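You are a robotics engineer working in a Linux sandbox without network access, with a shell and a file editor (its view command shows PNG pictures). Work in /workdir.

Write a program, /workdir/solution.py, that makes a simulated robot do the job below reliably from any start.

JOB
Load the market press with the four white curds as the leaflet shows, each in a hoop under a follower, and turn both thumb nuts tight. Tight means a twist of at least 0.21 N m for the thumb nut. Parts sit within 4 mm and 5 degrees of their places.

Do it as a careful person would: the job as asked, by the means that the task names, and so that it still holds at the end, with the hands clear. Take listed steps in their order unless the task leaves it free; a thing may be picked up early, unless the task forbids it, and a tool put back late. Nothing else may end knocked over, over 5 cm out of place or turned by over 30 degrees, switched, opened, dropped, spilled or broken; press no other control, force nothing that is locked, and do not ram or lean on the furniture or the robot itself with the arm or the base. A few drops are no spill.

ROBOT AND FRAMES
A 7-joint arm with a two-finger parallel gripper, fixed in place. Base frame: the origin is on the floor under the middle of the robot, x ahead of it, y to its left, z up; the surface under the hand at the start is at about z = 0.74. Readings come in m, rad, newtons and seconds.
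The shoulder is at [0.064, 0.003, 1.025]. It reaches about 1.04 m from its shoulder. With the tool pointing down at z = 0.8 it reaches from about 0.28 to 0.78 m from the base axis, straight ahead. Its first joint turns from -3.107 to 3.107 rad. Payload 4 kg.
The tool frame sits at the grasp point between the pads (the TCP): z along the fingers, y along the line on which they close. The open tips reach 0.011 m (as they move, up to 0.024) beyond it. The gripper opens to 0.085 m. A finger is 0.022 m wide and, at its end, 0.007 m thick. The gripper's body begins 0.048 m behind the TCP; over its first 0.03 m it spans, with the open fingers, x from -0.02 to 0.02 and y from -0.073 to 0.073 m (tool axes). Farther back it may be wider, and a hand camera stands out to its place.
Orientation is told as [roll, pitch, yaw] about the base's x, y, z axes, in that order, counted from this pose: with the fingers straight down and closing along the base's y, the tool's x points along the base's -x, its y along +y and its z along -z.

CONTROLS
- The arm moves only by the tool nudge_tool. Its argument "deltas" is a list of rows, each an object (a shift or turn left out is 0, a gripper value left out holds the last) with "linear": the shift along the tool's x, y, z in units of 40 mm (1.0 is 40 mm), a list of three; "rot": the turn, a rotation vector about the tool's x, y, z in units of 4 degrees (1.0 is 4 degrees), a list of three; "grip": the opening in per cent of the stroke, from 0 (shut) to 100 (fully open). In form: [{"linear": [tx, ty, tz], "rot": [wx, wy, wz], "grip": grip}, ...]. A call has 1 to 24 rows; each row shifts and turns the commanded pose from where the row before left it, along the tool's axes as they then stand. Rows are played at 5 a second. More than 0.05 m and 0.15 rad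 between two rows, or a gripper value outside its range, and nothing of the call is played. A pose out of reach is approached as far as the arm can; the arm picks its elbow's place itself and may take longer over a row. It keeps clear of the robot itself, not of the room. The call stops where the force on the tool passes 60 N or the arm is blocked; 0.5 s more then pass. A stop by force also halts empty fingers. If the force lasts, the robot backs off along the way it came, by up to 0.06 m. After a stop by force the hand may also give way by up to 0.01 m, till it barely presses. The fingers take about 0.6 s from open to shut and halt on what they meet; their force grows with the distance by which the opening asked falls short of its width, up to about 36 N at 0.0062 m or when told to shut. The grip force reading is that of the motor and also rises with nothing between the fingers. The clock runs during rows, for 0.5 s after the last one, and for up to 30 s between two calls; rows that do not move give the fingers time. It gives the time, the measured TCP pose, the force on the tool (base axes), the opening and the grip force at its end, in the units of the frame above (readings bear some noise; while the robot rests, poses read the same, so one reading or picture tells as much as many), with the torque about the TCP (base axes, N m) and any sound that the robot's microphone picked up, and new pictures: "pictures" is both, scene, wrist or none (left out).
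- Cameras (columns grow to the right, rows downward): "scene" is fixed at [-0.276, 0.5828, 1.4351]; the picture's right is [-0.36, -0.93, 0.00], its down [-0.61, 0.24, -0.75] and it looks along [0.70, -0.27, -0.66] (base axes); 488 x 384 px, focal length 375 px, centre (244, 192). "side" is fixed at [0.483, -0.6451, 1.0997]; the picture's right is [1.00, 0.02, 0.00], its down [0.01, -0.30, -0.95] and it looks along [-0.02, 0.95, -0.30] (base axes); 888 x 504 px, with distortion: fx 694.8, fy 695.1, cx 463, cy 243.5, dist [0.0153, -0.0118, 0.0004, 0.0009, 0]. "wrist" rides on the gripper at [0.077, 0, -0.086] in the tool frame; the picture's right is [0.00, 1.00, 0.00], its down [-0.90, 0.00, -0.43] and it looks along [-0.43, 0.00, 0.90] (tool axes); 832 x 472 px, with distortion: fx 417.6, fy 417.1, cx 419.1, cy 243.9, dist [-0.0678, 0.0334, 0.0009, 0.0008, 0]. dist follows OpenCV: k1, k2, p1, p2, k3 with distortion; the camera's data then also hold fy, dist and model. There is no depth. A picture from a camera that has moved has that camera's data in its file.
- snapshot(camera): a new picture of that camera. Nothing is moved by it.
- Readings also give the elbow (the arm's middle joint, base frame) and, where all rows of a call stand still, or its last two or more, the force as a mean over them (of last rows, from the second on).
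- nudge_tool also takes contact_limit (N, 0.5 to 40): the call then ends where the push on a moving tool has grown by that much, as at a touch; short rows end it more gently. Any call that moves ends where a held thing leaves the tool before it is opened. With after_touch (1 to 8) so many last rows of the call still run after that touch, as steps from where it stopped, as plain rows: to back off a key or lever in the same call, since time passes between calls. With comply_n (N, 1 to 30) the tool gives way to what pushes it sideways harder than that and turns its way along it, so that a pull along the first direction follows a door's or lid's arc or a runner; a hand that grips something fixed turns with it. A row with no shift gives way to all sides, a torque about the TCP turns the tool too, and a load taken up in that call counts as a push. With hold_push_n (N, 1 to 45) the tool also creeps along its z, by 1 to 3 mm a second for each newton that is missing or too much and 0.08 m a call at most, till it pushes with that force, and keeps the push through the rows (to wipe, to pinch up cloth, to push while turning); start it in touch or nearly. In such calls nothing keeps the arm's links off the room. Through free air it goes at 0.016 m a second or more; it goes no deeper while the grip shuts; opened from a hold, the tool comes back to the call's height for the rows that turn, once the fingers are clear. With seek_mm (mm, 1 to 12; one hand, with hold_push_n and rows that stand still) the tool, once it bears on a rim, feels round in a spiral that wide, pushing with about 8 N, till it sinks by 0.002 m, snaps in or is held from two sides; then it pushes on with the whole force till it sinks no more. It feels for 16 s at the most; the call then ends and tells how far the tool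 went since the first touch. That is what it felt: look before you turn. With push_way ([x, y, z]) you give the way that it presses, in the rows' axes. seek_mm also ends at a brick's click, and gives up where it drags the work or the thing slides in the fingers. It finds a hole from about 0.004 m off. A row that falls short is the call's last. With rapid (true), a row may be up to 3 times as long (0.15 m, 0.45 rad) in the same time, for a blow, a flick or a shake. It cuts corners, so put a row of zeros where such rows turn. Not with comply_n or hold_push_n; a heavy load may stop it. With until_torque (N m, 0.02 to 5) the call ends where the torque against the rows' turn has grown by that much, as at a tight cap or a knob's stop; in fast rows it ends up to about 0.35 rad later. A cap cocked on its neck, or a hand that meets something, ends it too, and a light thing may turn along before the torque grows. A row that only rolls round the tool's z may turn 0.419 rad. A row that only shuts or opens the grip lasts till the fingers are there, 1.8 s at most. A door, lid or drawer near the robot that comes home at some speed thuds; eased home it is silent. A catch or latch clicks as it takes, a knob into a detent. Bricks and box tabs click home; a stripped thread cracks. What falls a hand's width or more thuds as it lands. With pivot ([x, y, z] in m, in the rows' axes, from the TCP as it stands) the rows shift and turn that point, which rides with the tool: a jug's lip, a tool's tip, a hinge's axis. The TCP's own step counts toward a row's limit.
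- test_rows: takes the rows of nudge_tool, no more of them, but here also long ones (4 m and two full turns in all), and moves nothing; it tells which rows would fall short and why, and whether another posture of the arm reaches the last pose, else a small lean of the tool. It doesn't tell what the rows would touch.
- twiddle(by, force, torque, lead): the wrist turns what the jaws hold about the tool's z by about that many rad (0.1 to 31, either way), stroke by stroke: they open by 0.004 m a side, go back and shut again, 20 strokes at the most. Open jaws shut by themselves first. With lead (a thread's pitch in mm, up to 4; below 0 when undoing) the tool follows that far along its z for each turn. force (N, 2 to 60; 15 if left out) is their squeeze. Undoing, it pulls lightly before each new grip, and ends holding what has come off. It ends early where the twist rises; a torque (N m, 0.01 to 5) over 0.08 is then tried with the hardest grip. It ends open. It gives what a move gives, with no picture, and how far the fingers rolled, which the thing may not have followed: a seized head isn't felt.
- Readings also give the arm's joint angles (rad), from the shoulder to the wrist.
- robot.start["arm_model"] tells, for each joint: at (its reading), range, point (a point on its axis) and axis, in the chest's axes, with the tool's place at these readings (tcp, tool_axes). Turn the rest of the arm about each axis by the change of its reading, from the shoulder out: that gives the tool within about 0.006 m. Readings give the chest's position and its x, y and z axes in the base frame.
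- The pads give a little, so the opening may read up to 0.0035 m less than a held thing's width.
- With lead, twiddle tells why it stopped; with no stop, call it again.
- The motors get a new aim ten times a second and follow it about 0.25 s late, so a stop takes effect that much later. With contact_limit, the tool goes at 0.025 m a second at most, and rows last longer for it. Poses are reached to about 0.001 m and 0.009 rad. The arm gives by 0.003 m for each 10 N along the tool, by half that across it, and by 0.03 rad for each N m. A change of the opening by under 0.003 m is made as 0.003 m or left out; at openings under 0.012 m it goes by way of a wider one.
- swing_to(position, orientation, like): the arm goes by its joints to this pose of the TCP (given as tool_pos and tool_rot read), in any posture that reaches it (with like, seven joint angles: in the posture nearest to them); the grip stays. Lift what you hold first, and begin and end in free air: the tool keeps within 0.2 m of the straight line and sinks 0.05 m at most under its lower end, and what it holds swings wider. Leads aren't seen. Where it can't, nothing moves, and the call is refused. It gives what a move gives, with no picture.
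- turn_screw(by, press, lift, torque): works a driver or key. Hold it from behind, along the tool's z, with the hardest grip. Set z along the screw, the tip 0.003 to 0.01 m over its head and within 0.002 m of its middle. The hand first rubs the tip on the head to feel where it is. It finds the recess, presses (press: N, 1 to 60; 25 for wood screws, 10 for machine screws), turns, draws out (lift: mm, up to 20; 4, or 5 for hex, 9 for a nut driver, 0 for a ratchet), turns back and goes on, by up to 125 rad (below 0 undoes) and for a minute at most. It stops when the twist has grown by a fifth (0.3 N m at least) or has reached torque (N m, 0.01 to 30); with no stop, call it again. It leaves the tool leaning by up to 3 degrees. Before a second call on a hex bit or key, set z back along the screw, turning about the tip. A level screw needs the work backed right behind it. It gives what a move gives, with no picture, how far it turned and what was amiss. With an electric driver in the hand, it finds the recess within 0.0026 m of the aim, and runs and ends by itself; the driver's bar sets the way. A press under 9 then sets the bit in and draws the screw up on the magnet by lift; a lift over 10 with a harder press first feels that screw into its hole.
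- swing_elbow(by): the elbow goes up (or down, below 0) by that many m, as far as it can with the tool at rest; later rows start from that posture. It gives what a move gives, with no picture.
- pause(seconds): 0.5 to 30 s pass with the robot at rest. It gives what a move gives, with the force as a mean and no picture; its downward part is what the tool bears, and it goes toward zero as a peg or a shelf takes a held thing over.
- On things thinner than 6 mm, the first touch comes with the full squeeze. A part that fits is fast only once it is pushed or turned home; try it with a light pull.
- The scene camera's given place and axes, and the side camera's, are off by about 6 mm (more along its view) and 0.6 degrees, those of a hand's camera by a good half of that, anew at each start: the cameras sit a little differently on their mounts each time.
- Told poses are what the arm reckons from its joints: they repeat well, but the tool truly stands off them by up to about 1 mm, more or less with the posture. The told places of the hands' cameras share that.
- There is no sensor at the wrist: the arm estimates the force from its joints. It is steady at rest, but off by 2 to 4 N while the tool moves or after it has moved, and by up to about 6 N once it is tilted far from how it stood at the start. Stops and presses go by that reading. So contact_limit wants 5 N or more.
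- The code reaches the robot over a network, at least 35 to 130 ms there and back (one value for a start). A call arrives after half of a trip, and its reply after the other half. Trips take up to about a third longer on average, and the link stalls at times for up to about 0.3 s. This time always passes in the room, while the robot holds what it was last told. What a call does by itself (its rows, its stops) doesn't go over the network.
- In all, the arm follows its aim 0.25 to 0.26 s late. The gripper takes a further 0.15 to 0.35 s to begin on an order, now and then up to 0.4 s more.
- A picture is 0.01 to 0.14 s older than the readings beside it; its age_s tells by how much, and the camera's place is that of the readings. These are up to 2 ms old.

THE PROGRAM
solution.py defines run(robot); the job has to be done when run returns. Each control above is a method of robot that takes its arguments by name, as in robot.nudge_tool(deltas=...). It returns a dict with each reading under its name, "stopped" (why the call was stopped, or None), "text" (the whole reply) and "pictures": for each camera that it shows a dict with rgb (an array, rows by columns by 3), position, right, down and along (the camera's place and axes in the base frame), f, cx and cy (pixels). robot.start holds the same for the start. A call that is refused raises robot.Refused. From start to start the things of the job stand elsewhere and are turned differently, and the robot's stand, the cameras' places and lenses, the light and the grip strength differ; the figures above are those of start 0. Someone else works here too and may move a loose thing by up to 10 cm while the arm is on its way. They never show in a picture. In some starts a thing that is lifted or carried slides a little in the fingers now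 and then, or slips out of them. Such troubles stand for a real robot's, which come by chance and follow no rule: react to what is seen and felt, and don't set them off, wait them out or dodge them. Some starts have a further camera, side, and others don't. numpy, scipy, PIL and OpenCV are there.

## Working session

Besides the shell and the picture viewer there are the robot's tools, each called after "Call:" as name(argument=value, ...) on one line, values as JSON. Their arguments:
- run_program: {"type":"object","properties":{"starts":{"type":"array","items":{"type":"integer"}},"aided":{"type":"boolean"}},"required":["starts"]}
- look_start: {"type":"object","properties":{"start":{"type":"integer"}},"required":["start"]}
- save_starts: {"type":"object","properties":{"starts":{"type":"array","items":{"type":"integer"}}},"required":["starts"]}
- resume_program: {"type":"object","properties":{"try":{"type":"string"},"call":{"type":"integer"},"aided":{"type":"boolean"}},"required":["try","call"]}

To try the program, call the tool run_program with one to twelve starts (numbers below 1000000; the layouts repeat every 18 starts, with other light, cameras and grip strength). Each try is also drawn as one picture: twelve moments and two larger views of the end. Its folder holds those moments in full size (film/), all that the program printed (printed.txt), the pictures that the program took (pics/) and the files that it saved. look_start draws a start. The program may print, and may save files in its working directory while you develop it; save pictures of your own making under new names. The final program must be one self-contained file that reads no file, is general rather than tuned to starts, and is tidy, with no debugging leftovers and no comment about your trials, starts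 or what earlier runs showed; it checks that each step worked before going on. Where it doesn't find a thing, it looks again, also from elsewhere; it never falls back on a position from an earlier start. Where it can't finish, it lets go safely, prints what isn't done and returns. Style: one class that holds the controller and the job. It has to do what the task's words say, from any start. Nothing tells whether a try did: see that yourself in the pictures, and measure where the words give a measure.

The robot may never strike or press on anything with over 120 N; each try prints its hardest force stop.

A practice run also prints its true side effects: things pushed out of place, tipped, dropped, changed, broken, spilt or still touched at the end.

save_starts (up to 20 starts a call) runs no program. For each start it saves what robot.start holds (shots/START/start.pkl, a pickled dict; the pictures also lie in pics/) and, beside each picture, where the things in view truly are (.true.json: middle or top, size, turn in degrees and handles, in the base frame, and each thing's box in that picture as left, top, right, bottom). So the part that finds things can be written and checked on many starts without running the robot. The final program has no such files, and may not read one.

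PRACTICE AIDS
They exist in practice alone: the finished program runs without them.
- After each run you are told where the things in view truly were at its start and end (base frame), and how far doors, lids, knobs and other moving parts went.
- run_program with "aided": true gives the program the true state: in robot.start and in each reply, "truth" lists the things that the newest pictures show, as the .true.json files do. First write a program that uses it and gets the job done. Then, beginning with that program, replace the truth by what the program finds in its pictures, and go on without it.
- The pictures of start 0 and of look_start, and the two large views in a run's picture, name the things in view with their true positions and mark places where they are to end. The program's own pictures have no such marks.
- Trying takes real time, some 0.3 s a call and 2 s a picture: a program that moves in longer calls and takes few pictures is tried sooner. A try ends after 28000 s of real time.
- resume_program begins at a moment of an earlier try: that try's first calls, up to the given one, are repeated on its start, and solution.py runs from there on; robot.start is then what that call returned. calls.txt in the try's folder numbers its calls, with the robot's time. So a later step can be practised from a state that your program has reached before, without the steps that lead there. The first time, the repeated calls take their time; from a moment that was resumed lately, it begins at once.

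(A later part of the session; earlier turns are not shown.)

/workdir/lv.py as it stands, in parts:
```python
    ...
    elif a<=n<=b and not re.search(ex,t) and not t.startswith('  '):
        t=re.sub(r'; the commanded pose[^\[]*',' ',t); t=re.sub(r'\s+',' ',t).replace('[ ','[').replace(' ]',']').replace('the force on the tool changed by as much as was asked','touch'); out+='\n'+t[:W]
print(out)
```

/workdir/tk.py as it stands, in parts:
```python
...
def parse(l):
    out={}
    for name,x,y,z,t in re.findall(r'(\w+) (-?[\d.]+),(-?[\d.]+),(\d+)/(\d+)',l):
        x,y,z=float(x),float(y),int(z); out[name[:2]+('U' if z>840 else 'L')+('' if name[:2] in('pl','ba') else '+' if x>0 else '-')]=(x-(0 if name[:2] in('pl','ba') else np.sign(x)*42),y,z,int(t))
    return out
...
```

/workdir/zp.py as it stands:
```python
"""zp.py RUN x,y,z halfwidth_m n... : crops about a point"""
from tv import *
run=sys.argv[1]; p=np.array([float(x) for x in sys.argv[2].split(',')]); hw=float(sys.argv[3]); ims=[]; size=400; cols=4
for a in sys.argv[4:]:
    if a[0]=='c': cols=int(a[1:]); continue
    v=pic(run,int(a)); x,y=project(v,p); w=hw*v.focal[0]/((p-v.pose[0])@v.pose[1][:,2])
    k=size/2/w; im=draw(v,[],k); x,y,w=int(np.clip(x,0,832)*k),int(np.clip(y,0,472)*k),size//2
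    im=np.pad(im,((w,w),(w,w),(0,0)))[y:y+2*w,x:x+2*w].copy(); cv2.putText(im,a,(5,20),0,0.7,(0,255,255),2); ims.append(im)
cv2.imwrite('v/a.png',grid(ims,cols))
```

```bash
cd /workdir; for s in 59 62 73 74 75 78 79 82 83 85 88; do echo -n "$s: "; grep -h "] grip" runs/028_start$s/log.txt | awk '$6>4 {printf "%.1f/%.1f/%.0f ", $4*1000, $5*1000, $6}' | tr ' ' '\n' | awk -F/ '$2<31 || NR<3' | head -44 | tail -n +1 | tr '\n' ' '; echo; done; cat src/30_shapes.py | sed -n 1,185p | grep -n "squeeze\|depths\|offsets\|HUB\|PITCH" 
```

```text
59: 44.0/56.1/32 52.0/55.7/12 16.0/27.9/32 18.0/27.5/28 18.0/29.7/31 21.9/29.9/31 24.6/29.9/18 25.0/29.7/18 25.4/29.7/15 25.1/29.3/15 25.2/27.5/10 25.8/28.4/8 24.7/27.5/12 25.7/28.4/9 24.8/29.3/16 22.8/29.9/31 25.1/29.9/18 25.3/29.7/15 25.0/29.3/16 25.2/27.5/10 25.9/28.4/10 25.4/27.5/10 26.0/28.4/10 25.6/28.4/10 23.0/27.9/19 23.5/29.3/19 22.6/27.9/19 23.1/27.5/19 24.1/29.7/19 22.9/27.9/18 23.3/29.7/24 23.3/28.8/19 18.0/29.7/32 23.0/29.3/24 23.0/29.7/28 
62: 44.0/55.9/42 52.0/54.1/6 16.0/28.1/42 18.0/29.9/42 18.0/29.9/42 22.5/28.1/25 24.9/28.1/15 26.0/28.4/12 26.2/28.4/13 26.4/28.4/7 25.0/27.5/14 26.4/28.4/8 25.3/27.5/14 26.6/28.4/8 26.6/29.9/16 24.4/29.2/24 26.0/28.4/11 26.0/28.4/12 26.2/28.4/12 26.3/28.4/12 26.4/28.4/6 26.4/28.4/12 26.4/28.4/6 26.4/28.4/7 26.4/28.7/12 24.9/28.7/20 24.8/29.2/24 24.8/29.6/24 24.8/28.4/21 24.8/28.7/20 24.7/29.9/28 24.7/27.5/16 22.4/29.9/41 25.3/29.9/24 25.3/29.2/20 
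73: 44.0/56.2/35 52.0/56.2/14 16.0/28.1/34 18.0/30.0/35 18.0/29.3/34 20.4/30.0/29 23.6/29.3/20 23.6/28.9/18 24.9/28.1/9 24.3/28.5/14 24.9/28.5/12 24.9/28.5/14 25.4/28.5/9 24.3/28.1/13 25.1/27.7/8 21.6/27.7/21 24.4/28.5/14 25.1/28.5/10 24.6/28.5/14 25.1/28.5/13 25.4/28.5/8 24.2/28.5/14 24.7/28.5/12 24.6/28.5/14 23.0/28.1/17 22.9/28.1/17 22.7/27.7/20 22.7/27.7/21 22.7/27.7/21 22.7/28.1/20 22.7/27.7/21 22.7/29.6/27 22.7/30.0/27 22.7/30.0/27 
74: 44.0/55.9/43 52.0/55.7/16 16.0/28.1/43 18.0/28.8/41 18.0/28.1/38 18.0/30.0/43 18.0/29.5/43 18.0/27.6/36 18.0/29.3/43 23.9/29.5/26 25.8/30.0/21 25.8/30.0/20 25.8/29.5/20 25.8/29.5/21 25.8/28.8/17 26.4/28.1/7 26.4/28.3/6 26.4/28.3/7 26.4/30.0/16 24.0/28.1/23 25.8/28.3/12 26.0/28.3/13 26.4/28.3/7 26.4/28.3/7 26.4/28.3/7 26.4/28.1/12 26.4/28.3/6 26.4/28.3/6 25.1/29.5/24 25.1/28.8/17 24.3/29.5/25 24.3/29.5/26 24.3/29.5/24 24.3/29.5/25 24.3/28.8/24 24.3/29.5/25 
75: 44.0/55.9/42 52.0/55.2/10 16.0/28.1/42 18.0/30.0/42 18.0/29.3/42 22.3/29.5/33 24.8/30.0/20 24.8/30.0/21 24.8/29.5/20 24.8/29.3/16 25.2/28.8/15 25.6/28.1/8 24.8/28.3/14 25.5/28.3/11 25.3/27.6/8 23.1/29.3/25 25.3/28.3/11 25.1/28.1/12 25.6/28.3/10 25.4/28.1/10 25.3/28.3/10 24.9/28.3/14 25.6/28.3/10 25.3/28.3/10 25.0/29.3/16 23.6/30.0/25 23.6/27.6/17 23.9/29.5/24 23.9/28.1/16 
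78: 44.0/56.1/38 52.0/56.1/15 16.0/27.9/38 18.0/29.9/38 18.0/29.9/38 23.1/27.9/22 25.3/27.9/11 25.5/27.9/9 25.3/27.5/10 25.7/27.5/8 25.7/27.9/8 25.2/27.5/10 25.7/27.5/8 25.7/27.9/8 22.7/27.5/22 25.0/27.9/10 25.2/27.9/10 25.2/27.5/11 26.0/27.5/10 26.0/28.8/11 25.5/28.8/14 25.8/28.8/15 24.6/28.8/19 24.2/27.5/16 24.6/29.7/22 24.6/27.5/15 24.8/29.7/22 24.8/27.5/12 24.1/29.3/22 24.1/27.5/14 24.1/28.8/18 23.5/27.9/18 23.9/29.7/22 23.9/28.8/21 23.9/27.5/19 21.6/27.5/30 21.6/29.7/37 21.6/27.9/29 
79: 44.0/56.1/42 52.0/55.7/16 16.0/27.9/42 18.0/29.9/42 18.0/29.9/42 22.0/27.9/25 24.6/28.4/15 25.4/28.4/11 25.1/27.9/12 25.6/28.4/11 25.5/28.4/12 25.6/28.4/10 25.2/28.4/12 25.5/27.9/11 24.2/27.9/15 25.6/28.4/10 25.1/28.4/12 25.1/28.4/16 26.1/28.4/7 24.6/27.5/14 26.1/28.4/8 24.9/27.9/13 25.7/28.4/11 25.5/29.3/16 24.1/29.9/25 24.1/29.7/24 24.1/29.9/24 24.1/29.7/24 24.1/29.9/24 24.1/29.7/24 24.1/29.7/25 24.1/29.7/25 24.1/29.9/25 24.1/27.9/17 24.2/29.7/25 24.2/28.8/20 20.3/29.7/35 24.2/27.9/16 24.2/29.9/24 
82: 44.0/56.0/43 52.0/54.0/7 16.0/28.0/43 18.0/30.0/43 18.0/30.0/42 23.3/28.8/25 25.4/28.0/10 25.2/28.0/12 25.7/28.5/12 25.7/28.0/12 26.3/28.5/7 24.8/27.5/13 26.0/27.5/11 26.0/28.5/12 25.9/29.5/17 24.3/27.5/17 26.2/28.0/6 26.2/28.5/7 24.5/27.5/17 26.4/28.0/7 26.4/28.5/6 23.9/27.5/21 23.9/27.5/21 23.9/27.5/21 21.2/27.5/38 21.2/29.5/42 21.2/27.5/33 21.2/29.5/42 21.2/28.0/34 21.2/28.0/34 21.2/27.5/33 21.2/28.0/34 21.2/29.3/42 21.2/29.5/42 14.7/28.8/43 21.2/29.5/42 21.2/28.0/37 
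83: 44.0/56.0/36 52.0/56.0/17 16.0/28.0/36 16.0/28.0/36 16.0/28.0/36 18.0/27.6/32 18.0/28.0/32 18.0/28.0/32 23.4/29.7/31 25.4/29.0/17 26.0/28.7/11 25.4/27.6/13 26.5/28.3/6 26.5/28.3/6 26.5/28.3/6 26.5/28.3/6 26.5/28.3/6 26.5/29.7/14 24.0/30.1/28 25.8/29.7/17 25.7/29.0/17 26.2/28.7/11 25.8/28.0/8 25.4/27.6/10 25.7/28.0/10 25.7/28.0/10 25.8/28.3/11 24.0/30.1/26 24.0/30.1/27 24.0/29.7/28 24.0/30.1/28 24.0/29.7/27 24.0/30.1/28 24.0/29.7/28 24.0/30.1/28 24.0/28.3/21 20.0/28.7/35 24.0/28.3/21 24.0/28.3/20 
85: 44.0/56.1/29 52.0/53.9/4 16.0/27.9/28 18.0/27.6/26 18.0/30.1/29 19.9/27.6/23 23.3/28.5/13 23.6/28.5/13 23.9/28.5/11 23.5/28.5/13 23.9/27.6/10 24.1/28.5/11 23.6/27.9/12 24.1/28.5/11 20.7/30.1/25 23.8/29.5/14 23.7/29.1/14 23.9/28.8/14 24.1/28.5/11 23.6/28.5/13 24.0/28.5/12 23.9/28.5/11 23.6/27.9/12 21.9/29.5/22 21.9/29.1/19 21.3/29.5/23 21.3/29.5/23 21.3/29.5/22 21.3/29.5/23 21.3/30.1/23 21.3/29.5/22 21.3/29.5/22 14.9/29.1/29 21.3/29.1/23 21.3/29.1/22 
88: 44.0/56.0/37 52.0/55.5/11 16.0/28.1/37 18.0/30.0/36 18.0/29.6/37 21.1/27.6/22 24.1/28.4/18 25.6/28.4/10 25.2/28.4/11 24.9/28.4/14 25.6/28.4/10 25.0/28.4/11 24.8/28.4/13 25.1/28.4/11 22.3/29.1/22 24.8/28.4/14 25.4/28.4/10 24.9/28.4/12 25.2/28.4/10 24.8/28.4/12 24.9/28.4/14 25.4/28.4/9 24.7/28.1/11 24.8/28.1/12 23.1/28.1/18 23.4/29.1/22 23.4/27.6/18 24.0/29.6/21 24.0/27.6/14 23.7/29.6/22 23.7/29.6/22 23.7/29.6/22 23.7/30.0/21 19.4/29.6/34 23.7/29.6/21 23.7/28.1/18 
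67:def make_part(name, colour, body, edges, depths, squeeze, offsets=None):
70:    The fingertips go down its sides by one of the depths and shut by squeeze further than its width.
71:    Long parts are held at one of the offsets from their middle.
74:    if offsets:
82:                  is_round=not offsets, depths=depths, squeeze=squeeze, offsets=offsets or (0.0,))
88:    edges += [mark * (1, -1, -1) for mark in (rim_marks(0.0085, 0.0055 + HUB, 16), hole_marks(0.004, 0.0055 + HUB))]
90:    nut.pieces.append(np.r_[ring(0.0085, -0.0055), ring(0.0085, -0.0055 - HUB)])
91:    nut.skin = np.r_[nut.skin, ring(0.0085, -0.0055 - HUB, 8)]
124:DISC, HUB, LEAD_IN, PITCH = 0.006, 0.0045, 0.0075, 0.00125
184:        add(NUT, x, ROD_TOP - LEAD_IN + HUB, None, ROD_TOP)
```

```bash
cd /workdir; sed -n 60,185p src/30_shapes.py; grep -n "def fingertip" -A32 src/*.py | cut -d- -f3- | head -60; python3 zp.py 028_start72 0.70,0.005,0.757 0.16 10 11 12 13 14 17 18 19 2>&1 | tail -3
```

```text
    return found


def both_ends(found):
    return found + [mark * (1, -1, -1) for mark in found]


def make_part(name, colour, body, edges, depths, squeeze, offsets=None):
    """A part: a convex body round its middle, the edges that show inside its outline, and how to hold it.

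    The fingertips go down its sides by one of the depths and shut by squeeze further than its width.
    Long parts are held at one of the offsets from their middle.
    """
    half = np.full(3, np.linalg.norm(body[:, :2], axis=1).max())
    if offsets:
        half = body.max(axis=0)
        skin = lattice(half, 0.008)
    else:
        half[2] = body[:, 2].max()
        skin = np.concatenate([ring(half[0], z, 20) for z in np.linspace(-half[2], half[2], 5)]
                              + [ring(0.008, half[2], 3)])
    return Record(name=name, colour=colour, pieces=[body], marks=np.concatenate(edges), half=half, skin=skin,
                  is_round=not offsets, depths=depths, squeeze=squeeze, offsets=offsets or (0.0,))


def make_nut():
    """The thumb nut; the origin is the middle of its head, and the hub is underneath."""
    edges = both_ends([rim_marks(0.015, 0.0055, 24)]) + [hole_marks(0.004, 0.0055)]
    edges += [mark * (1, -1, -1) for mark in (rim_marks(0.0085, 0.0055 + HUB, 16), hole_marks(0.004, 0.0055 + HUB))]
    nut = make_part("thumb nut", "brass", barrel(0.015, 0.0055, 0.015, 0.001), edges, (0.011, 0.008, 0.004), 0.012)
    nut.pieces.append(np.r_[ring(0.0085, -0.0055), ring(0.0085, -0.0055 - HUB)])
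    nut.skin = np.r_[nut.skin, ring(0.0085, -0.0055 - HUB, 8)]
    return nut


def top_of(part, edges):
    """A part that is known by these edges on its top alone, not by its outline."""
    return Record(**{**vars(part), "pieces": [], "colour": None, "marks": np.concatenate(edges)})


def make_stand():
    """The tray and its two rods; the origin is on the table."""
    rods = [np.r_[ring(0.004, 0.1, 16, x), ring(0.004, ROD_TOP - 0.001, 16, x), ring(0.003, ROD_TOP, 16, x)]
            for x in (-ROD, ROD)]
    sides = [(x, side * 0.059, 0.011) for x in np.linspace(-0.11, 0.11, 16) for side in (-1, 1)]
    ends = [(side * 0.134, y, 0.011) for y in np.linspace(-0.04, 0.04, 8) for side in (-1, 1)]
    edges = [marks(sides, np.sign(sides) * (0, 1, 0), UP), marks(ends, np.sign(ends) * (1, 0, 0), UP)]
    edges += [face_marks(0.003, ROD_TOP, 16, x) for x in (-ROD, ROD)]
    tray = lattice((0.14, 0.065, 0.02), 0.008)
    skin = [tray[(tray[:, 2] > 0) & (np.abs(tray[:, :2]) > (0.13, 0.055)).any(axis=1)]]
    skin += [ring(0.0045, z, 6, x) for x in (-ROD, ROD) for z in np.linspace(0.01, ROD_TOP, 22)]
    return Record(name="stand", colour=None, pieces=rods, marks=np.concatenate(edges), skin=np.concatenate(skin),
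                  half=np.array([0.14, 0.065, ROD_TOP]), is_round=False)


def make_leaflet():
    """The leaflet as an obstacle; the origin is under its lower edge, and it leans back along y."""
    sheet = lattice((0.225, 0.155, 0.012), 0.015) + (0, 0.15, 0)
    return Record(name="leaflet", skin=sheet @ spin([np.radians(61), 0, 0]).T, half=np.array([0.21, 0.15, 0.13]),
                  is_round=False)


TABLE, BOARD = 0.740, 0.750
ROD, SEAT, ROD_TOP, TRAY_FLOOR = 0.098, 0.042, 0.220, 0.009
DISC, HUB, LEAD_IN, PITCH = 0.006, 0.0045, 0.0075, 0.00125
PLANK = make_part("plank", None, block(0.115, 0.028, 0.007), beam_marks(0.028, 0.007) + groove_marks(0.007 + DISC),
                  (0.0115, 0.009, 0.006), 0.012, (0.023, 0.0, -0.03, 0.06, -0.06))
BAR = make_part("bar", "green", block(0.115, 0.014, 0.01), both_ends(beam_marks(0.014, 0.01)),
                (0.016, 0.012, 0.008), 0.012, (-0.027, 0.023, -0.06, 0.06))
HOOP = make_part("hoop", "white", barrel(0.028, 0.027, 0.028, 0.001),
                 both_ends([rim_marks(0.028, 0.027), hole_marks(0.025, 0.0258, 36)]), (0.026, 0.018), 0.004)
CURD = make_part("curd", "white", barrel(0.023, 0.019, 0.0204, 0.003), both_ends([rim_marks(0.0204, 0.019)]),
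                 (0.02, 0.017, 0.013), 0.0027)
FOLLOWER = make_part("follower", "red", barrel(0.0235, 0.015, 0.0215, 0.002),
                     both_ends([rim_marks(0.0235, 0.013), face_marks(0.0215, 0.015)]), (0.015, 0.011), 0.012)
NUT, STAND, LEAFLET = make_nut(), make_stand(), make_leaflet()
PLANK_TOP = top_of(PLANK, [PLANK.marks] + [face_marks(0.022, 0.007 + DISC, 60, x) for x in (-SEAT, SEAT)])
CURD_TOP = top_of(CURD, [face_marks(0.0204, 0.019, 48)])
NUT_RIM = top_of(NUT, [face_marks(0.0147, 0.0055, 144)])


def as_held(shape, gap):
    """The part's shape between the fingers, where a curd is squashed along its y."""
    scale = np.array([1, min(gap / 0.046, 1) if shape is CURD else 1, 1])
    edges = shape.marks.copy()
    edges[:, 0] *= scale
    return Record(**{**vars(shape), "pieces": [piece * scale for piece in shape.pieces], "marks": edges,
                     "colour": None if shape.is_round else shape.colour})


def reversible(shape):
    """Whether the part is the same upside down."""
    return shape.name in ("hoop", "curd", "follower", "bar")


def twin(shape, pose, like):
    """Of the poses that look the same as this one, the one that is turned least from the rotation like."""
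    axis = pose[1][:, 2] * (-1 if reversible(shape) and pose[1][:, 2] @ like[:, 2] < 0 else 1)
    rot = spin(turn_between(like[:, 2], axis)) @ like
    if not shape.is_round:
        rot = spin(turn_between(rot[:, 0], pose[1][:, 0] * (1 if pose[1][:, 0] @ rot[:, 0] > 0 else -1))) @ rot
    return pose[0], rot


def leaflet_steps():
    """The parts in the leaflet's order.

    Each step tells where the part's middle goes in the stand's frame, which earlier step's part
    guides it (None for the rods), and the height of the tip or rim that it has to find on its way down.
    """
    steps, floor = [], TRAY_FLOOR

    def add(shape, x, bottom, guide, mouth):
        steps.append(Record(shape=shape, place=np.array([x, 0, bottom + shape.half[2]]), guide=guide, mouth=mouth))
        return bottom + 2 * shape.half[2]

    for _ in range(2):
        plank = len(steps)
        face = add(PLANK, 0, floor, None, ROD_TOP)
        rim, _ = (add(HOOP, x, face, plank, face + DISC) for x in (-SEAT, SEAT))
        curds, _ = (add(CURD, x, face + DISC, plank + k, rim) for k, x in ((1, -SEAT), (2, SEAT)))
        floor, _ = (add(FOLLOWER, x, curds, plank + k, rim) for k, x in ((1, -SEAT), (2, SEAT)))
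    add(BAR, 0, floor, None, ROD_TOP)
    for x in (-ROD, ROD):
        add(NUT, x, ROD_TOP - LEAD_IN + HUB, None, ROD_TOP)
    return steps
src/20_view.py:4:def fingertip(gap):
    """How far the fingertips reach beyond the tool point at this opening."""
    return np.sqrt(0.05715 ** 2 - (gap / 2 - 0.0053) ** 2) - 0.0324


def hand_boxes(gap):
    """The hand as boxes (lowest corner, highest corner) in the tool frame; the first six are the fingers."""
    tip, half = fingertip(gap), gap / 2
    finger = [(0.011, half + 0.008, tip - 0.012, tip), (0.011, half + 0.015, tip - 0.04, tip - 0.007),
              (0.018, half + 0.028, tip - 0.065, tip - 0.033)]
    boxes = [[(-x, half, back), (x, y, front)] for x, y, back, front in finger]
    boxes += [[(-x, -y, back), (x, -half, front)] for x, y, back, front in finger]
    boxes += [[(-0.020, -0.073, -0.090), (0.020, 0.073, -0.048)],
              [(-0.040, -0.022, -0.300), (0.040, 0.022, -0.085)],
              [(-0.031, -0.038, -0.300), (0.031, 0.038, -0.085)],
              [(0.030, -0.014, -0.125), (0.100, 0.014, -0.078)],
              [(0.030, -0.048, -0.165), (0.083, 0.048, -0.130)],
              [(-0.054, -0.015, -0.122), (-0.030, 0.015, -0.072)]]
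    return np.array(boxes)


def corners(box):
    return np.array(list(itertools.product(*np.transpose(box))))


# ---------------------------------------------------------------- pictures

def make_view(picture, gap, camera):
    """A hand-camera picture with its lens, its pose, the tool's pose, and the pixels that the fingers leave free."""
    axes = np.array([picture["right"], picture["down"], picture["along"]]).T
    told = np.array(picture["position"], float), Rotation.from_matrix(axes).as_matrix()
    mount = CAMERA_PLACE, spin([0, -CAMERA_PITCH, 0]) @ spin(np.pi / 2 * UP)
    view = Record(told=told, pose=compose(told, camera.correction), tool=compose(told, invert(mount)),
```

```bash
cd /workdir; grep -n " pic \|MISHAP\|grasp plank" runs/028_start72/log.txt | head -30 | cut -c1-100; cat zp.py; sed -n 276,287p src/60_job.py
```

```text
1:[5 10s] pic 0
2:[8 13s] pic 1
3:[11 17s] pic 2
4:[14 21s] pic 3
5:[17 26s] pic 4
6:[20 30s] pic 5
7:[23 34s] pic 6
8:[26 39s] pic 7
12:[30 66s] pic 8
13:[33 70s] pic 9
15:[33 70s] grasp plank 0.63 0.0085 0.07100000000000001 [-0.06   0.67   0.772  0.847  0.    -0.   ] 
17:[37 77s] pic 10
20:[39 81s] MISHAP the hand met something on its way to the plank
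21:[44 89s] pic 11
22:[47 92s] pic 12
24:[47 92s] grasp plank 1.87 0.0011 0.08 [ 0.035  0.608  0.778  0.752 -0.    -0.   ] [0.023 0.    0.
26:[51 100s] pic 13
28:[55 106s] pic 14
32:[57 109s] MISHAP the fingers did not shut on the plank
33:[62 117s] pic 15
34:[65 121s] pic 16
36:[65 121s] grasp plank 3.44 0.0055 0.08 [-0.068  0.629  0.778  0.822  0.071  0.077] [0.023 0.    0
38:[69 130s] pic 17
40:[73 135s] pic 18
44:[75 139s] MISHAP the fingers did not shut on the plank
45:[80 147s] pic 19
46:[83 150s] pic 20
48:[83 150s] grasp plank 3.58 0.0053 0.08 [-0.02   0.663  0.778 -2.367  0.075  0.073] [0.023 0.    0
50:[88 161s] pic 21
52:[92 167s] pic 22
"""zp.py RUN x,y,z halfwidth_m n... : crops about a point"""
from tv import *
run=sys.argv[1]; p=np.array([float(x) for x in sys.argv[2].split(',')]); hw=float(sys.argv[3]); ims=[]; size=400; cols=4
for a in sys.argv[4:]:
    if a[0]=='c': cols=int(a[1:]); continue
    v=pic(run,int(a)); x,y=project(v,p); w=hw*v.focal[0]/((p-v.pose[0])@v.pose[1][:,2])
    k=size/2/w; im=draw(v,[],k); x,y,w=int(np.clip(x,0,832)*k),int(np.clip(y,0,472)*k),size//2
    im=np.pad(im,((w,w),(w,w),(0,0)))[y:y+2*w,x:x+2*w].copy(); cv2.putText(im,a,(5,20),0,0.7,(0,255,255),2); ims.append(im)
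cv2.imwrite('v/a.png',grid(ims,cols))
            raise RuntimeError(f"the hand met something on its way to the {shape.name}")
        view = self.look()
        pose = fit([view], shape, grasp.frame, (0.003, 0.003, 0.001, 0.02, 0.02, 0.02), (20, 12, 8, 5, 3, 3))
        self.say("between", self.change(pose, grasp.frame), round(support([view], shape, pose), 2))  #D
        if support([view], shape, pose) < 0.4 or apart(pose, grasp.frame)[0] > 0.004:
            raise RuntimeError(f"the {shape.name} is not between the fingers")
        self.shut_on(shape)
        if not self.gripping(shape):
            self.grip(grasp.opening)
            raise RuntimeError(f"the fingers did not shut on the {shape.name}")
        view = self.look()
        planned = shifted(compose(grasp.tool, invert(grasp.hold)), (pose[0] - grasp.frame[0]) * (1, 1, 0))
```

```bash
cd /workdir; python3 zp.py 028_start72 0.70,0.005,0.757 0.19 9 10 12 13 14 22 c3
```

```text
(no output)
```

View /workdir/v/a.png

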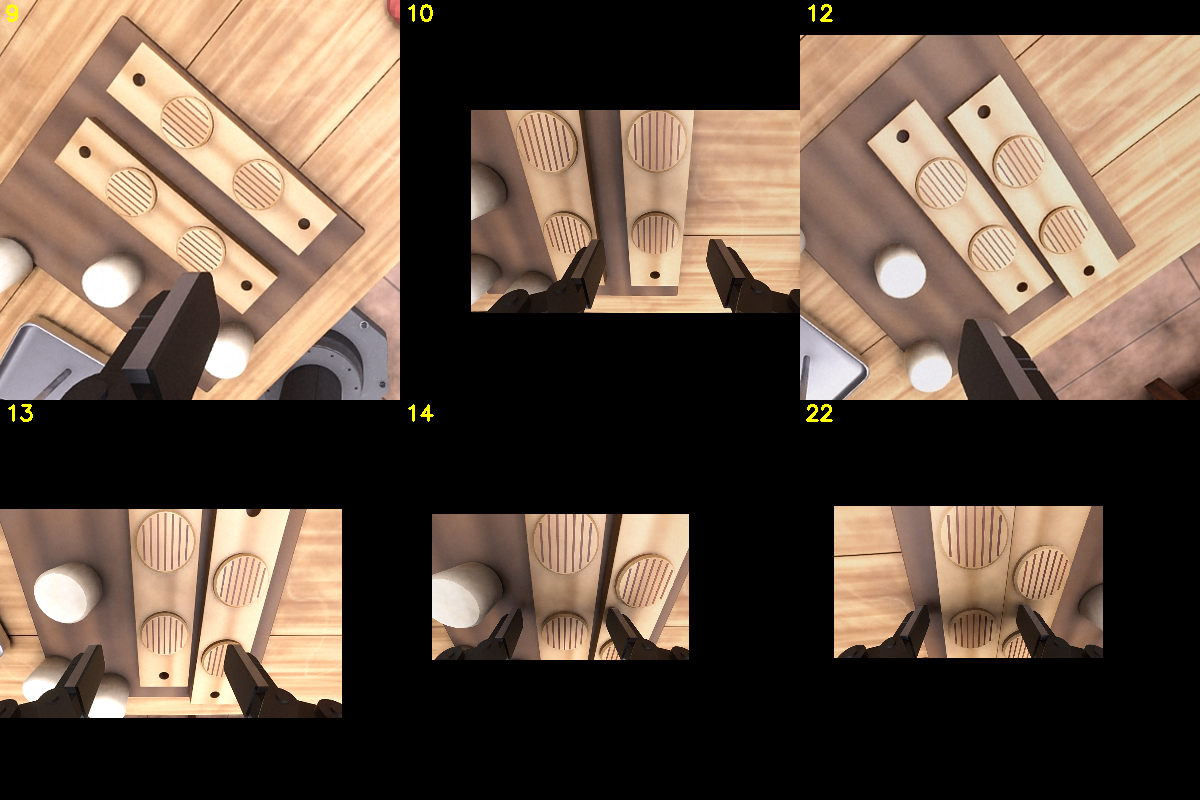

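```bash
cd /workdir; cat > tk2.py <<'E'
import glob,re,sys,numpy as np
exec(open('tk.py').read().split('for f in')[0])
for f in sorted(glob.glob(f'runs/{sys.argv[1]}_start*/log.txt')):
    out=[]
    for l in open(f):
        w=l.split(']',1)[-1].split()
        if w and w[0]=='TRUE' and w[1] not in('failed','step','down'):
            p=parse(l); k=max(p,key=lambda k:np.hypot(*p[k][:2]))
            out.append('%s %s %.1f t%d'%(w[1],k,np.hypot(*p[k][:2]),max(min(v[3],180-v[3]) for v in p.values())))
    print(f.split('/')[1][-2:],' | '.join(out))
E
python3 tk2.py 028; grep -h "TRUE built\|TRUE tight" runs/028_start88/log.txt runs/028_start73/log.txt | cut -c1-520
```

```text
59 built foL+ 2.2 t0 | tight foL+ 2.2 t0 | wait foL+ 2.2 t0 | same foL+ 2.2 t0 | same foL+ 2.2 t0 | undo foL- 2.2 t0 | other foL- 2.2 t0 | redo foL- 2.2 t0
62 built foU+ 2.6 t0 | tight cuU- 2.6 t0 | wait cuU- 2.6 t0 | same foU- 2.7 t0 | same cuU- 2.6 t0 | undo cuU- 2.7 t0 | other cuU- 3.7 t0 | redo cuU- 3.7 t0
72 
73 built cuL+ 3.0 t0 | tight foL+ 4.1 t0 | wait foL+ 4.1 t0 | same foL+ 4.1 t1 | same foL+ 4.1 t1
74 built cuU+ 3.1 t0 | tight cuU+ 2.4 t1 | wait cuU+ 2.4 t1 | same baU 2.0 t1 | same baU 2.0 t1
75 built foL+ 2.5 t0 | tight foL+ 2.5 t0 | wait foL+ 2.5 t0 | same hoL- 1.6 t0 | same foL+ 2.5 t0
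78 built cuL- 3.7 t0 | tight foU+ 3.0 t0 | wait foU+ 3.0 t0 | same cuU- 3.3 t1 | same foL- 4.4 t1 | hard cuU- 4.2 t2 | hard foL- 4.7 t2 | undo foL- 5.1 t3
79 built cuL+ 1.9 t0 | tight baU 2.3 t0 | wait baU 2.3 t0 | same baU 2.3 t0 | same baU 2.3 t0 | undo foU- 2.2 t0 | other foU- 2.2 t0 | redo baU 2.3 t0
82 built cuL+ 3.3 t0 | tight cuL+ 3.3 t0 | wait cuL+ 3.3 t0 | same cuL+ 3.3 t0 | same cuL+ 3.3 t0 | undo cuL+ 3.3 t0 | other foL+ 5.5 t3 | redo foL+ 6.4 t4
83 built foL+ 2.8 t0 | tight cuL+ 2.5 t0 | wait cuL+ 2.5 t0 | same cuL+ 2.5 t0 | same cuL+ 2.5 t0 | undo hoL+ 2.2 t0 | other hoL+ 2.2 t0 | redo hoL+ 2.2 t0
85 built cuL+ 2.1 t0 | tight cuL+ 2.1 t0 | wait cuL+ 2.1 t0 | same cuL+ 2.1 t0 | same cuL+ 2.1 t0 | undo cuL+ 2.1 t0 | other cuL+ 2.1 t0 | redo cuL+ 2.1 t0
88 built cuL- 2.6 t0 | tight cuL- 4.9 t3 | wait cuL- 4.4 t3 | same cuL- 4.9 t3 | same foL- 5.6 t4 | undo foL- 5.6 t6 | other foL- 5.6 t5 | redo foL- 6.6 t5
[915 1188s] TRUE built [0.367, -0.066, 0.85] 113.0 plan -0.4,-0.9,759/0 | curd -43.3,-2.3,788/0 | hoop -42.5,-0.4,790/0 | hoop 42.2,-0.5,790/0 | curd 44.0,-1.3,788/0 | foll -42.9,-1.3,822/0 | foll 42.7,-1.8,822/0 | plan -1.3,-0.5,847/0 | hoop -42.9,-1.3,878/0 | curd -42.0,-1.7,876/0 | hoop 42.2,-0.5,878/0 | curd 43.1,-0.9,876/180 | foll -43.3,-2.3,910/0 | foll 40.8,-1.0,910/0 | bar 0.0,0.0,935/0
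[1308 1728s] TRUE tight [0.365, -0.066, 0.85] 113.0 plan 0.0,0.0,759/0 | curd -42.3,-4.9,788/0 | hoop -40.6,-3.4,793/3 | hoop 40.3,0.3,791/2 | curd 40.8,-1.0,788/0 | foll -40.6,-3.4,822/1 | foll 39.8,1.6,821/0 | plan -0.4,-0.9,846/0 | hoop -42.0,-1.7,878/1 | curd -41.1,-2.1,876/0 | hoop 41.8,-1.4,878/2 | curd 43.2,-3.1,875/180 | foll -41.1,-2.1,909/0 | foll 40.4,-2.0,909/0 | bar -0.4,-0.9,934/0
[924 1248s] TRUE built [0.43, 0.305, 0.85] -130.0 plan 2.1,-0.9,759/0 | curd -40.5,-0.0,788/0 | hoop -39.8,-0.8,790/0 | curd 43.8,-2.4,788/0 | hoop 43.9,-1.0,790/0 | foll -40.5,-0.0,822/0 | foll 43.3,-0.2,822/0 | plan 0.6,-0.8,847/0 | curd -41.9,0.1,876/0 | hoop -41.2,-0.7,878/0 | hoop 43.3,-0.2,878/0 | curd 44.0,0.4,876/0 | foll -41.2,-0.7,910/0 | foll 43.3,-0.2,910/180 | bar -0.6,0.8,935/0
[1350 1813s] TRUE tight [0.43, 0.305, 0.85] -130.0 plan 2.1,-0.9,759/0 | hoop -39.8,-0.8,790/0 | curd -39.8,-0.8,788/0 | curd 44.4,-3.2,788/0 | hoop 45.3,-1.1,790/0 | foll -40.5,-0.0,822/0 | foll 46.1,-0.5,822/0 | plan 0.0,0.0,847/0 | hoop -41.9,0.1,878/0 | curd -41.9,0.1,875/0 | curd 42.0,1.3,876/0 | hoop 42.0,1.3,878/0 | foll -41.9,0.1,909/0 | foll 42.6,0.5,909/180 | bar -1.3,1.5,934/0
```

```bash
cd /workdir; python3 tk.py 028 62 73 74 75 78 79 85 | cut -c1-170; grep -h -B12 "thumb nut caught" runs/028_start83/log.txt runs/028_start88/log.txt runs/028_start78/log.txt| grep "lowered\|miss\|halt\|error" | sed 's/; the commanded pose[^[]*/ /; s/the force on the tool changed by as much as was asked/touch/' | cut -c1-150
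```

```text
028_start62
   1156s built [off foU+ 2.6, moved 0.0, t0, z0]
  1466s N0 z5.3 a-14.5 p-13.1 F20: 8(1) 15(-6) 15(3) 15(2) 15(-2) 15(-7) 15(7) r9.0/7.6 [off hoU+ 2.5, moved 2.2, t0, z-4]
  1503s N1 z5.3 a1.5 p-0.0 F24: 4(8) 15(2) 15(0) 14(7) 15(-8) 6(17) 3(-4) 1(-8) 2(12) r14.8/14.6 [off cuU- 2.6, moved 2.1, t0, z-6]
  1546s N0 z4.9 a9.2 p9.0 F24: -0(5) 15(5) 16(9) 14(3) 15(1) 8(22) -0(1) -0(-1) 0(13) r0.7/1.1 [off foU- 2.7, moved 2.1, t0, z-4]
  1588s N1 z5.2 a-14.1 p-14.3 F20: 17(14) 15(7) 14(23) 15(35) 1(14) 0(-8) 1(32) r12.6/12.6 [off cuU- 2.6, moved 1.5, t0, z-8]
  1626s N0 z4.8 a1.0 p0.4 F20: -1(-2) 0(1) -1(13) r1.4/1.1 [off cuU- 2.6, moved 1.4, t0, z-8]
   1666s wait [off cuU- 2.6, moved 1.4, t0, z-8]
028_start73
   1248s built [off cuL+ 3.0, moved 0.0, t0, z0]
  1545s N0 z5.7 a-3.8 p-4.8 F17: 15(10) 15(15) 15(-2) 15(6) 16(1) 15(2) r-5.2/-4.7 [off cuL+ 3.0, moved 1.1, t0, z0]
  1579s N1 z5.4 a0.2 p-0.7 F18: 15(3) 15(-3) 15(8) 15(14) 15(5) 15(0) r-1.3/-2.4 [off cuL+ 3.0, moved 1.1, t0, z0]
  1612s N0 z5.2 a-5.2 p-5.9 F21: 15(9) 15(5) 15(15) 15(-7) 15(-2) 15(-8) r-6.2/-5.2 [off cuL+ 3.0, moved 1.1, t0, z-1]
  1648s N1 z5.0 a-1.0 p-1.4 F20: 15(2) 15(14) 15(4) 16(0) 14(6) 15(12) r-0.4/-1.1 [off cuL+ 3.0, moved 1.5, t0, z-3]
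  1684s N0 z5.1 a-5.8 p-5.7 F21: 15(6) 15(-8) 15(1) 15(3) 15(4) 15(0) r-5.6/-5.8 [off cuL+ 3.0, moved 1.1, t0, z-4]
  1718s N1 z4.9 a-0.6 p-1.1 F21: 15(1) 15(10) 15(1) 14(20) 15(15) 2(27) 0(-6) 0(4) r12.0/12.8 [off cuL+ 3.0, moved 2.0, t0, z-4]
  1758s N0 z4.3 a-6.0 p-6.0 F20: 15(7) 15(16) 15(20) 15(12) 15(0) 2(22) -1(7) -0(-5) r7.9/7.7 [off foL+ 4.1, moved 2.8, t0, z-4]
  1797s N1 z4.5 a13.0 p13.2 F27: 1(9) -1(-5) 1(11) r12.0/12.4 [off foL+ 4.1, moved 2.8, t0, z-4]
   1839s wait [off foL+ 4.1, moved 2.8, t0, z-4]
028_start74
   1249s built [off cuU+ 3.1, moved 0.0, t0, z0]
  1552s N0 z5.5 a9.8 p9.3 F24: 15(-24) 16(-21) 15(-7) 15(-14) 16(-7) 13(-3) r9.7/10.3 [off cuU+ 3.1, moved 1.4, t0, z0]
  1584s N1 z5.3 a0.2 p0.7 F17: 8(-27) 15(-4) 16(-16) 14(-6) 15(-5) 15(-15) 15(-3) r-7.4/-6.8 [off cuU+ 2.4, moved 2.0, t0, z-3]
  1618s N0 z5.1 a10.4 p9.8 F25: 15(-15) 13(-13) 1(-3) 15(-7) 14(-9) 14(5) 15(-13) r13.0/13.4 [off cuU+ 2.4, moved 2.2, t0, z-3]
  1655s N1 z5.3 a-6.7 p-7.2 F25: 0(-11) 15(-2) 14(-1) 14(1) 11(11) 3(-23) 0(-35) 2(8) r-6.7/-6.6 [off cuU- 2.3, moved 3.1, t0, z-3]
  1692s N0 z4.7 a12.6 p12.5 F25: 2(-7) 15(-5) 15(-28) 14(-10) 10(-5) 13(-8) 12(1) 1(7) -0(-23) 1(-7) r-9.6/-9.4 [off cuU+ 2.4, moved 3.1, t0, z-4]
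  1734s N1 z4.9 a-6.4 p-7.3 F25: 9(-8) 0(-6) 0(0) 4(6) r9.2/8.7 [off cuU+ 2.4, moved 3.1, t1, z-4]
   1776s wait [off cuU+ 2.4, moved 3.1, t1, z-4]
028_start75
   1120s built [off foL+ 2.5, moved 0.0, t0, z0]
  1432s N0 z5.3 a6.0 p6.3 F24: 14(-15) 15(-13) 6(-27) 3(-13) -1(3) 2(-10) r-2.8/-2.2 [off hoL+ 2.0, moved 0.7, t0, z0]
  1466s N1 z5.6 a3.5 p3.6 F16: -0(6) -0(-5) 1(-3) r3.3/3.3 [off foL+ 2.5, moved 1.0, t0, z0]
   1506s wait [off foL+ 2.5, moved 1.0, t0, z0]
028_start78
   1106s built [off cuL- 3.7, moved 0.0, t0, z0]
  1366s N0 z5.9 a3.1 p2.1 F18: -7(2) 15(1) 15(-15) 15(-2) 15(6) 15(8) 16(-5) 15(-1) r-5.8/-5.4 [off cuL- 3.7, moved 1.0, t0, z0]
  1402s N1 z6.2 a8.9 p15.0 F16: 15(1) 15(-7) 15(3) 15(-2) 16(10) 16(2) r14.5/-15.0 [off cuL- 3.7, moved 1.0, t0, z0]
  1434s N0 z5.6 a-5.7 p-6.4 F22: 15(7) 15(7) 15(-2) 16(7) 14(0) 16(3) r-7.7/-8.9 [off cuL- 3.7, moved 1.0, t0, z0]
  1467s N1 z6.0 a-14.7 p-14.9 F15: 14(-10) 15(-6) 15(-7) 15(1) 15(9) 16(-4) r14.4/-14.9 [off cuL- 3.7, moved 1.0, t0, z0]
  1501s N0 z5.0 a-8.4 p-8.4 F21: 15(4) 15(-5) 16(0) 15(-4) 15(5) 15(5) r-9.9/-10.5 [off cuL- 3.7, moved 2.3, t0, z-1]
  1533s N1 z5.6 a-14.4 p-14.2 F12: 15(5) 15(5) 15(-1) 15(5) 15(16) 16(-2) r14.8/-14.6 [off cuL- 3.7, moved 2.3, t0, z-3]
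  1568s N0 z4.9 a-9.7 p-10.5 F22: 15(-5) 16(2) 15(10) 0(2) -0(0) 10(17) 14(7) 15(5) 1(3) 4(4) 15(6) r3.5/3.3 [off cuL- 3.7, moved 2.3, t0, z-2]
  1612s N1 z5.4 a-14.1 p-13.9 F15: 15(3) 15(5) 15(10) 16(7) 15(-6) 16(4) r-15.0/-14.0 [off cuL- 3.7, moved 2.3, t0, z-2]
  1645s N0 z4.7 a3.9 p3.7 F18: 8(20) 15(12) 16(-1) 15(16) 16(9) 15(9) 15(13) r-4.5/-3.8 [off cuL- 3.7, moved 3.2, t0, z-3]
  1682s N1 z5.4 a-13.5 p-13.9 F18: 15(6) -0(23) 1(-11) -0(0) r0.8/0.7 [off cuL- 3.7, moved 3.2, t0, z-3]
  1713s N0 z4.4 a-3.6 p-3.9 F22: 2(3) 6(14) 0(8) -1(-20) 1(19) r-11.9/-11.5 [off foU+ 3.0, moved 5.0, t0, z-3]
   1759s wait [off foU+ 3.0, moved 5.0, t0, z-3]
028_start79
   1057s built [off cuL+ 1.9, moved 0.0, t0, z0]
  1352s N0 z5.0 a3.1 p2.5 F25: 14(-3) 15(2) 15(17) 15(22) 15(3) 15(6) r2.7/2.6 [off cuL+ 1.9, moved 1.3, t0, z0]
  1384s N1 z5.1 a-0.6 p-1.0 F24: 15(9) 15(28) 15(-4) 14(9) 14(-8) 6(3) 15(10) r-4.5/-2.7 [off foU- 2.2, moved 2.2, t0, z0]
  1418s N0 z5.0 a3.8 p2.6 F25: 14(20) 15(20) 15(10) 15(10) 15(9) 12(6) r6.4/6.3 [off foU- 2.2, moved 2.2, t0, z-3]
  1451s N1 z4.8 a-3.1 p-3.2 F24: 14(24) 2(11) 15(5) 15(-4) 15(7) 15(3) 15(11) r-4.0/-2.5 [off baU 2.3, moved 2.2, t0, z-4]
  1486s N0 z4.8 a7.3 p6.9 F25: 14(16) 0(10) 9(10) 13(19) 14(20) 1(7) 0(-1) -0(21) r-15.0/14.4 [off foU- 2.2, moved 2.2, t0, z-4]
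  1522s N1 z4.8 a-2.7 p-3.1 F24: 0(21) 14(20) 15(5) 15(10) 2(31) 0(5) -2(7) r11.1/10.5 [off baU 2.3, moved 2.2, t0, z-5]
  1558s N0 z4.3 a15.0 p14.8 F24: 15(-7) 15(-6) 11(11) -0(-15) 1(34) 0(28) r3.8/3.7 [off baU 2.3, moved 2.3, t0, z-4]
  1590s N1 z4.6 a10.4 p10.4 F25: 0(13) 14(7) 13(20) -0(23) 0(5) 0(31) r11.9/12.1 [off baU 2.3, moved 2.2, t0, z-5]
  1623s N0 z4.4 a4.8 p3.6 F25: 14(-2) 0(-3) -0(26) 12(23) -0(22) 0(12) -0(34) r7.7/7.6 [off baU 2.3, moved 2.3, t0, z-5]
  1661s N1 z4.5 a13.0 p12.0 F16: -0(22) -1(-4) 0(30) r12.3/12.2 [off baU 2.3, moved 2.3, t0, z-4]
   1702s wait [off baU 2.3, moved 2.3, t0, z-4]
028_start85
   1142s built [off cuL+ 2.1, moved 0.0, t0, z0]
  1431s N0 z5.3 a11.6 p11.0 F21: 15(-17) 15(-10) 15(-22) 15(-13) 15(4) 14(-16) r11.5/11.2 [off cuL+ 2.1, moved 1.0, t0, z0]
  1464s N1 z5.3 a-10.9 p-12.0 F19: 5(-15) 15(-21) 15(-14) 15(-15) 15(-12) 15(-8) 15(13) r13.3/14.0 [off cuL+ 2.1, moved 1.0, t0, z0]
  1501s N0 z5.1 a11.9 p11.3 F22: 13(-12) 5(2) 13(-27) 14(-19) 16(6) 1(0) 1(-18) -1(19) r10.4/11.5 [off cuL+ 2.1, moved 1.0, t0, z0]
  1540s N1 z4.8 a11.8 p12.3 F23: -1(0) 15(-9) 14(-23) 15(-13) 15(-16) 1(18) -1(-15) 1(22) r14.0/13.2 [off cuL+ 2.1, moved 1.0, t0, z0]
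  1580s N0 z4.9 a11.1 p10.2 F23: 15(-5) 14(-15) 12(10) 0(-20) 0(11) 0(21) r-2.3/-2.0 [off cuL+ 2.1, moved 1.0, t0, z0]
  1614s N1 z4.7 a13.4 p13.8 F23: -0(-11) 13(-23) 4(-13) 15(1) 15(-29) 12(10) -2(23) 0(-29) 0(11) r-12.9/-12.7 [off cuL+ 2.1, moved 1.4, t0, z-1]
  1655s N0 z4.8 a-1.8 p-2.1 F23: -0(-3) 1(1) -1(-1) r-1.8/-1.9 [off cuL+ 2.1, moved 1.0, t0, z-1]
   1695s wait [off cuL+ 2.1, moved 1.0, t0, z-1]
[1149 1527s] error [ -0.1  -0.4 -12.2] [-0.1 -0.1  0.1]
[1152 1529s] error [0.2 0.5 0. ] [-0.1 -0.1  0.1]
[1154 1532s] halt stopped in row 3: touch [-0.   0.8  6.1] [ 0.  -0.1  0.3] [-0.1, 0.0, 2.2] 0.0276
[1154 1532s] lowered False [-0.   0.8  6.1] [ 0.  -0.1  0.3] [-0.1, 0.0, 2.2]
[1156 1533s] miss [0.907 0.416 6.377]
[1169 1546s] error [ -0.9   0.2 -12.4] [-0.2  0.1 -0.1]
[1172 1548s] error [ 0.8 -0.1  0.2] [-0.2 -0.   0.4]
[1174 1551s] halt stopped in row 3: touch [-0.3  0.8  6.2] [-0.4 -0.1  0.2] [-2.4, -1.4, 0.6] 0.0276
[1174 1551s] lowered False [-0.3  0.8  6.2] [-0.4 -0.1  0.2] [-2.4, -1.4, 0.6]
[1176 1552s] miss [0.443 0.19  6.123]
[1189 1565s] error [  0.1   0.1 -12.3] [ 0.   0.1 -0.2]
[1192 1568s] error [-0.2 -0.2  0.2] [ 0.   0.  -0.2]
[1194 1570s] halt stopped in row 3: touch [-0.3  0.5  6. ] [-0.1 -0.  -0.2] [-1.3, -0.7, -1.5] 0.0276
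[1194 1570s] lowered False [-0.3  0.5  6. ] [-0.1 -0.  -0.2] [-1.3, -0.7, -1.5]
[1196 1571s] miss [ 0.227 -0.907  6.793]
[1209 1584s] error [  0.8   0.1 -12.1] [-0.  -0.2 -0.1]
[1212 1587s] error [-0.8 -0.6 -0. ] [ 0.2 -0.  -0. ]
[1214 1589s] halt stopped in row 3: touch [-1.   0.3  6.3] [ 0.2 -0.3  0. ] [-0.8, -1.8, -0.2] 0.0276
[1214 1589s] lowered False [-1.   0.3  6.3] [ 0.2 -0.3  0. ] [-0.8, -1.8, -0.2]
[1216 1590s] miss [0.693 0.484 6.326]
[816 1084s] error [  0.4   0.2 -12.2] [-0.  -0.1 -0.3]
[819 1086s] error [-0.3 -0.8  0.6] [ 0.1 -0.2  0.2]
[821 1089s] halt stopped in row 3: touch [ 1.2 -1.8  6.1] [-0.1  0.2  0.4] [-0.7, 1.8, 2.6] 0.03
[821 1089s] lowered False [ 1.2 -1.8  6.1] [-0.1  0.2  0.4] [-0.7, 1.8, 2.6]
[823 1090s] miss [-0.102 -0.112  5.573]
[880 1156s] error [  0.    0.7 -12. ] [0.1 0.1 0. ]
[883 1158s] error [ 0.1 -0.6 -0.4] [ 0.2  0.1 -0. ]
[885 1160s] halt stopped in row 3: touch [ 0.7 -0.4  6. ] [0.2 0.3 0.1] [-0.2, 0.3, -0.3] 0.0296
[885 1160s] lowered False [ 0.7 -0.4  6. ] [0.2 0.3 0.1] [-0.2, 0.3, -0.3]
[887 1161s] miss [0.231 0.181 6.012]
[854 1076s] error [  0.8   0.6 -12. ] [ 0.3 -0.4 -0.1]
[857 1078s] error [-0.7 -0.5 -0.3] [ 0.   0.1 -0.1]
[859 1080s] halt stopped in row 3: touch [-0.8  0.8  6. ] [-0.  -0.2  0.2] [-0.1, 0.5, 1.3] 0.0299
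[859 1080s] lowered False [-0.8  0.8  6. ] [-0.  -0.2  0.2] [-0.1, 0.5, 1.3]
[861 1081s] miss [-0.322  0.73   5.975]
```

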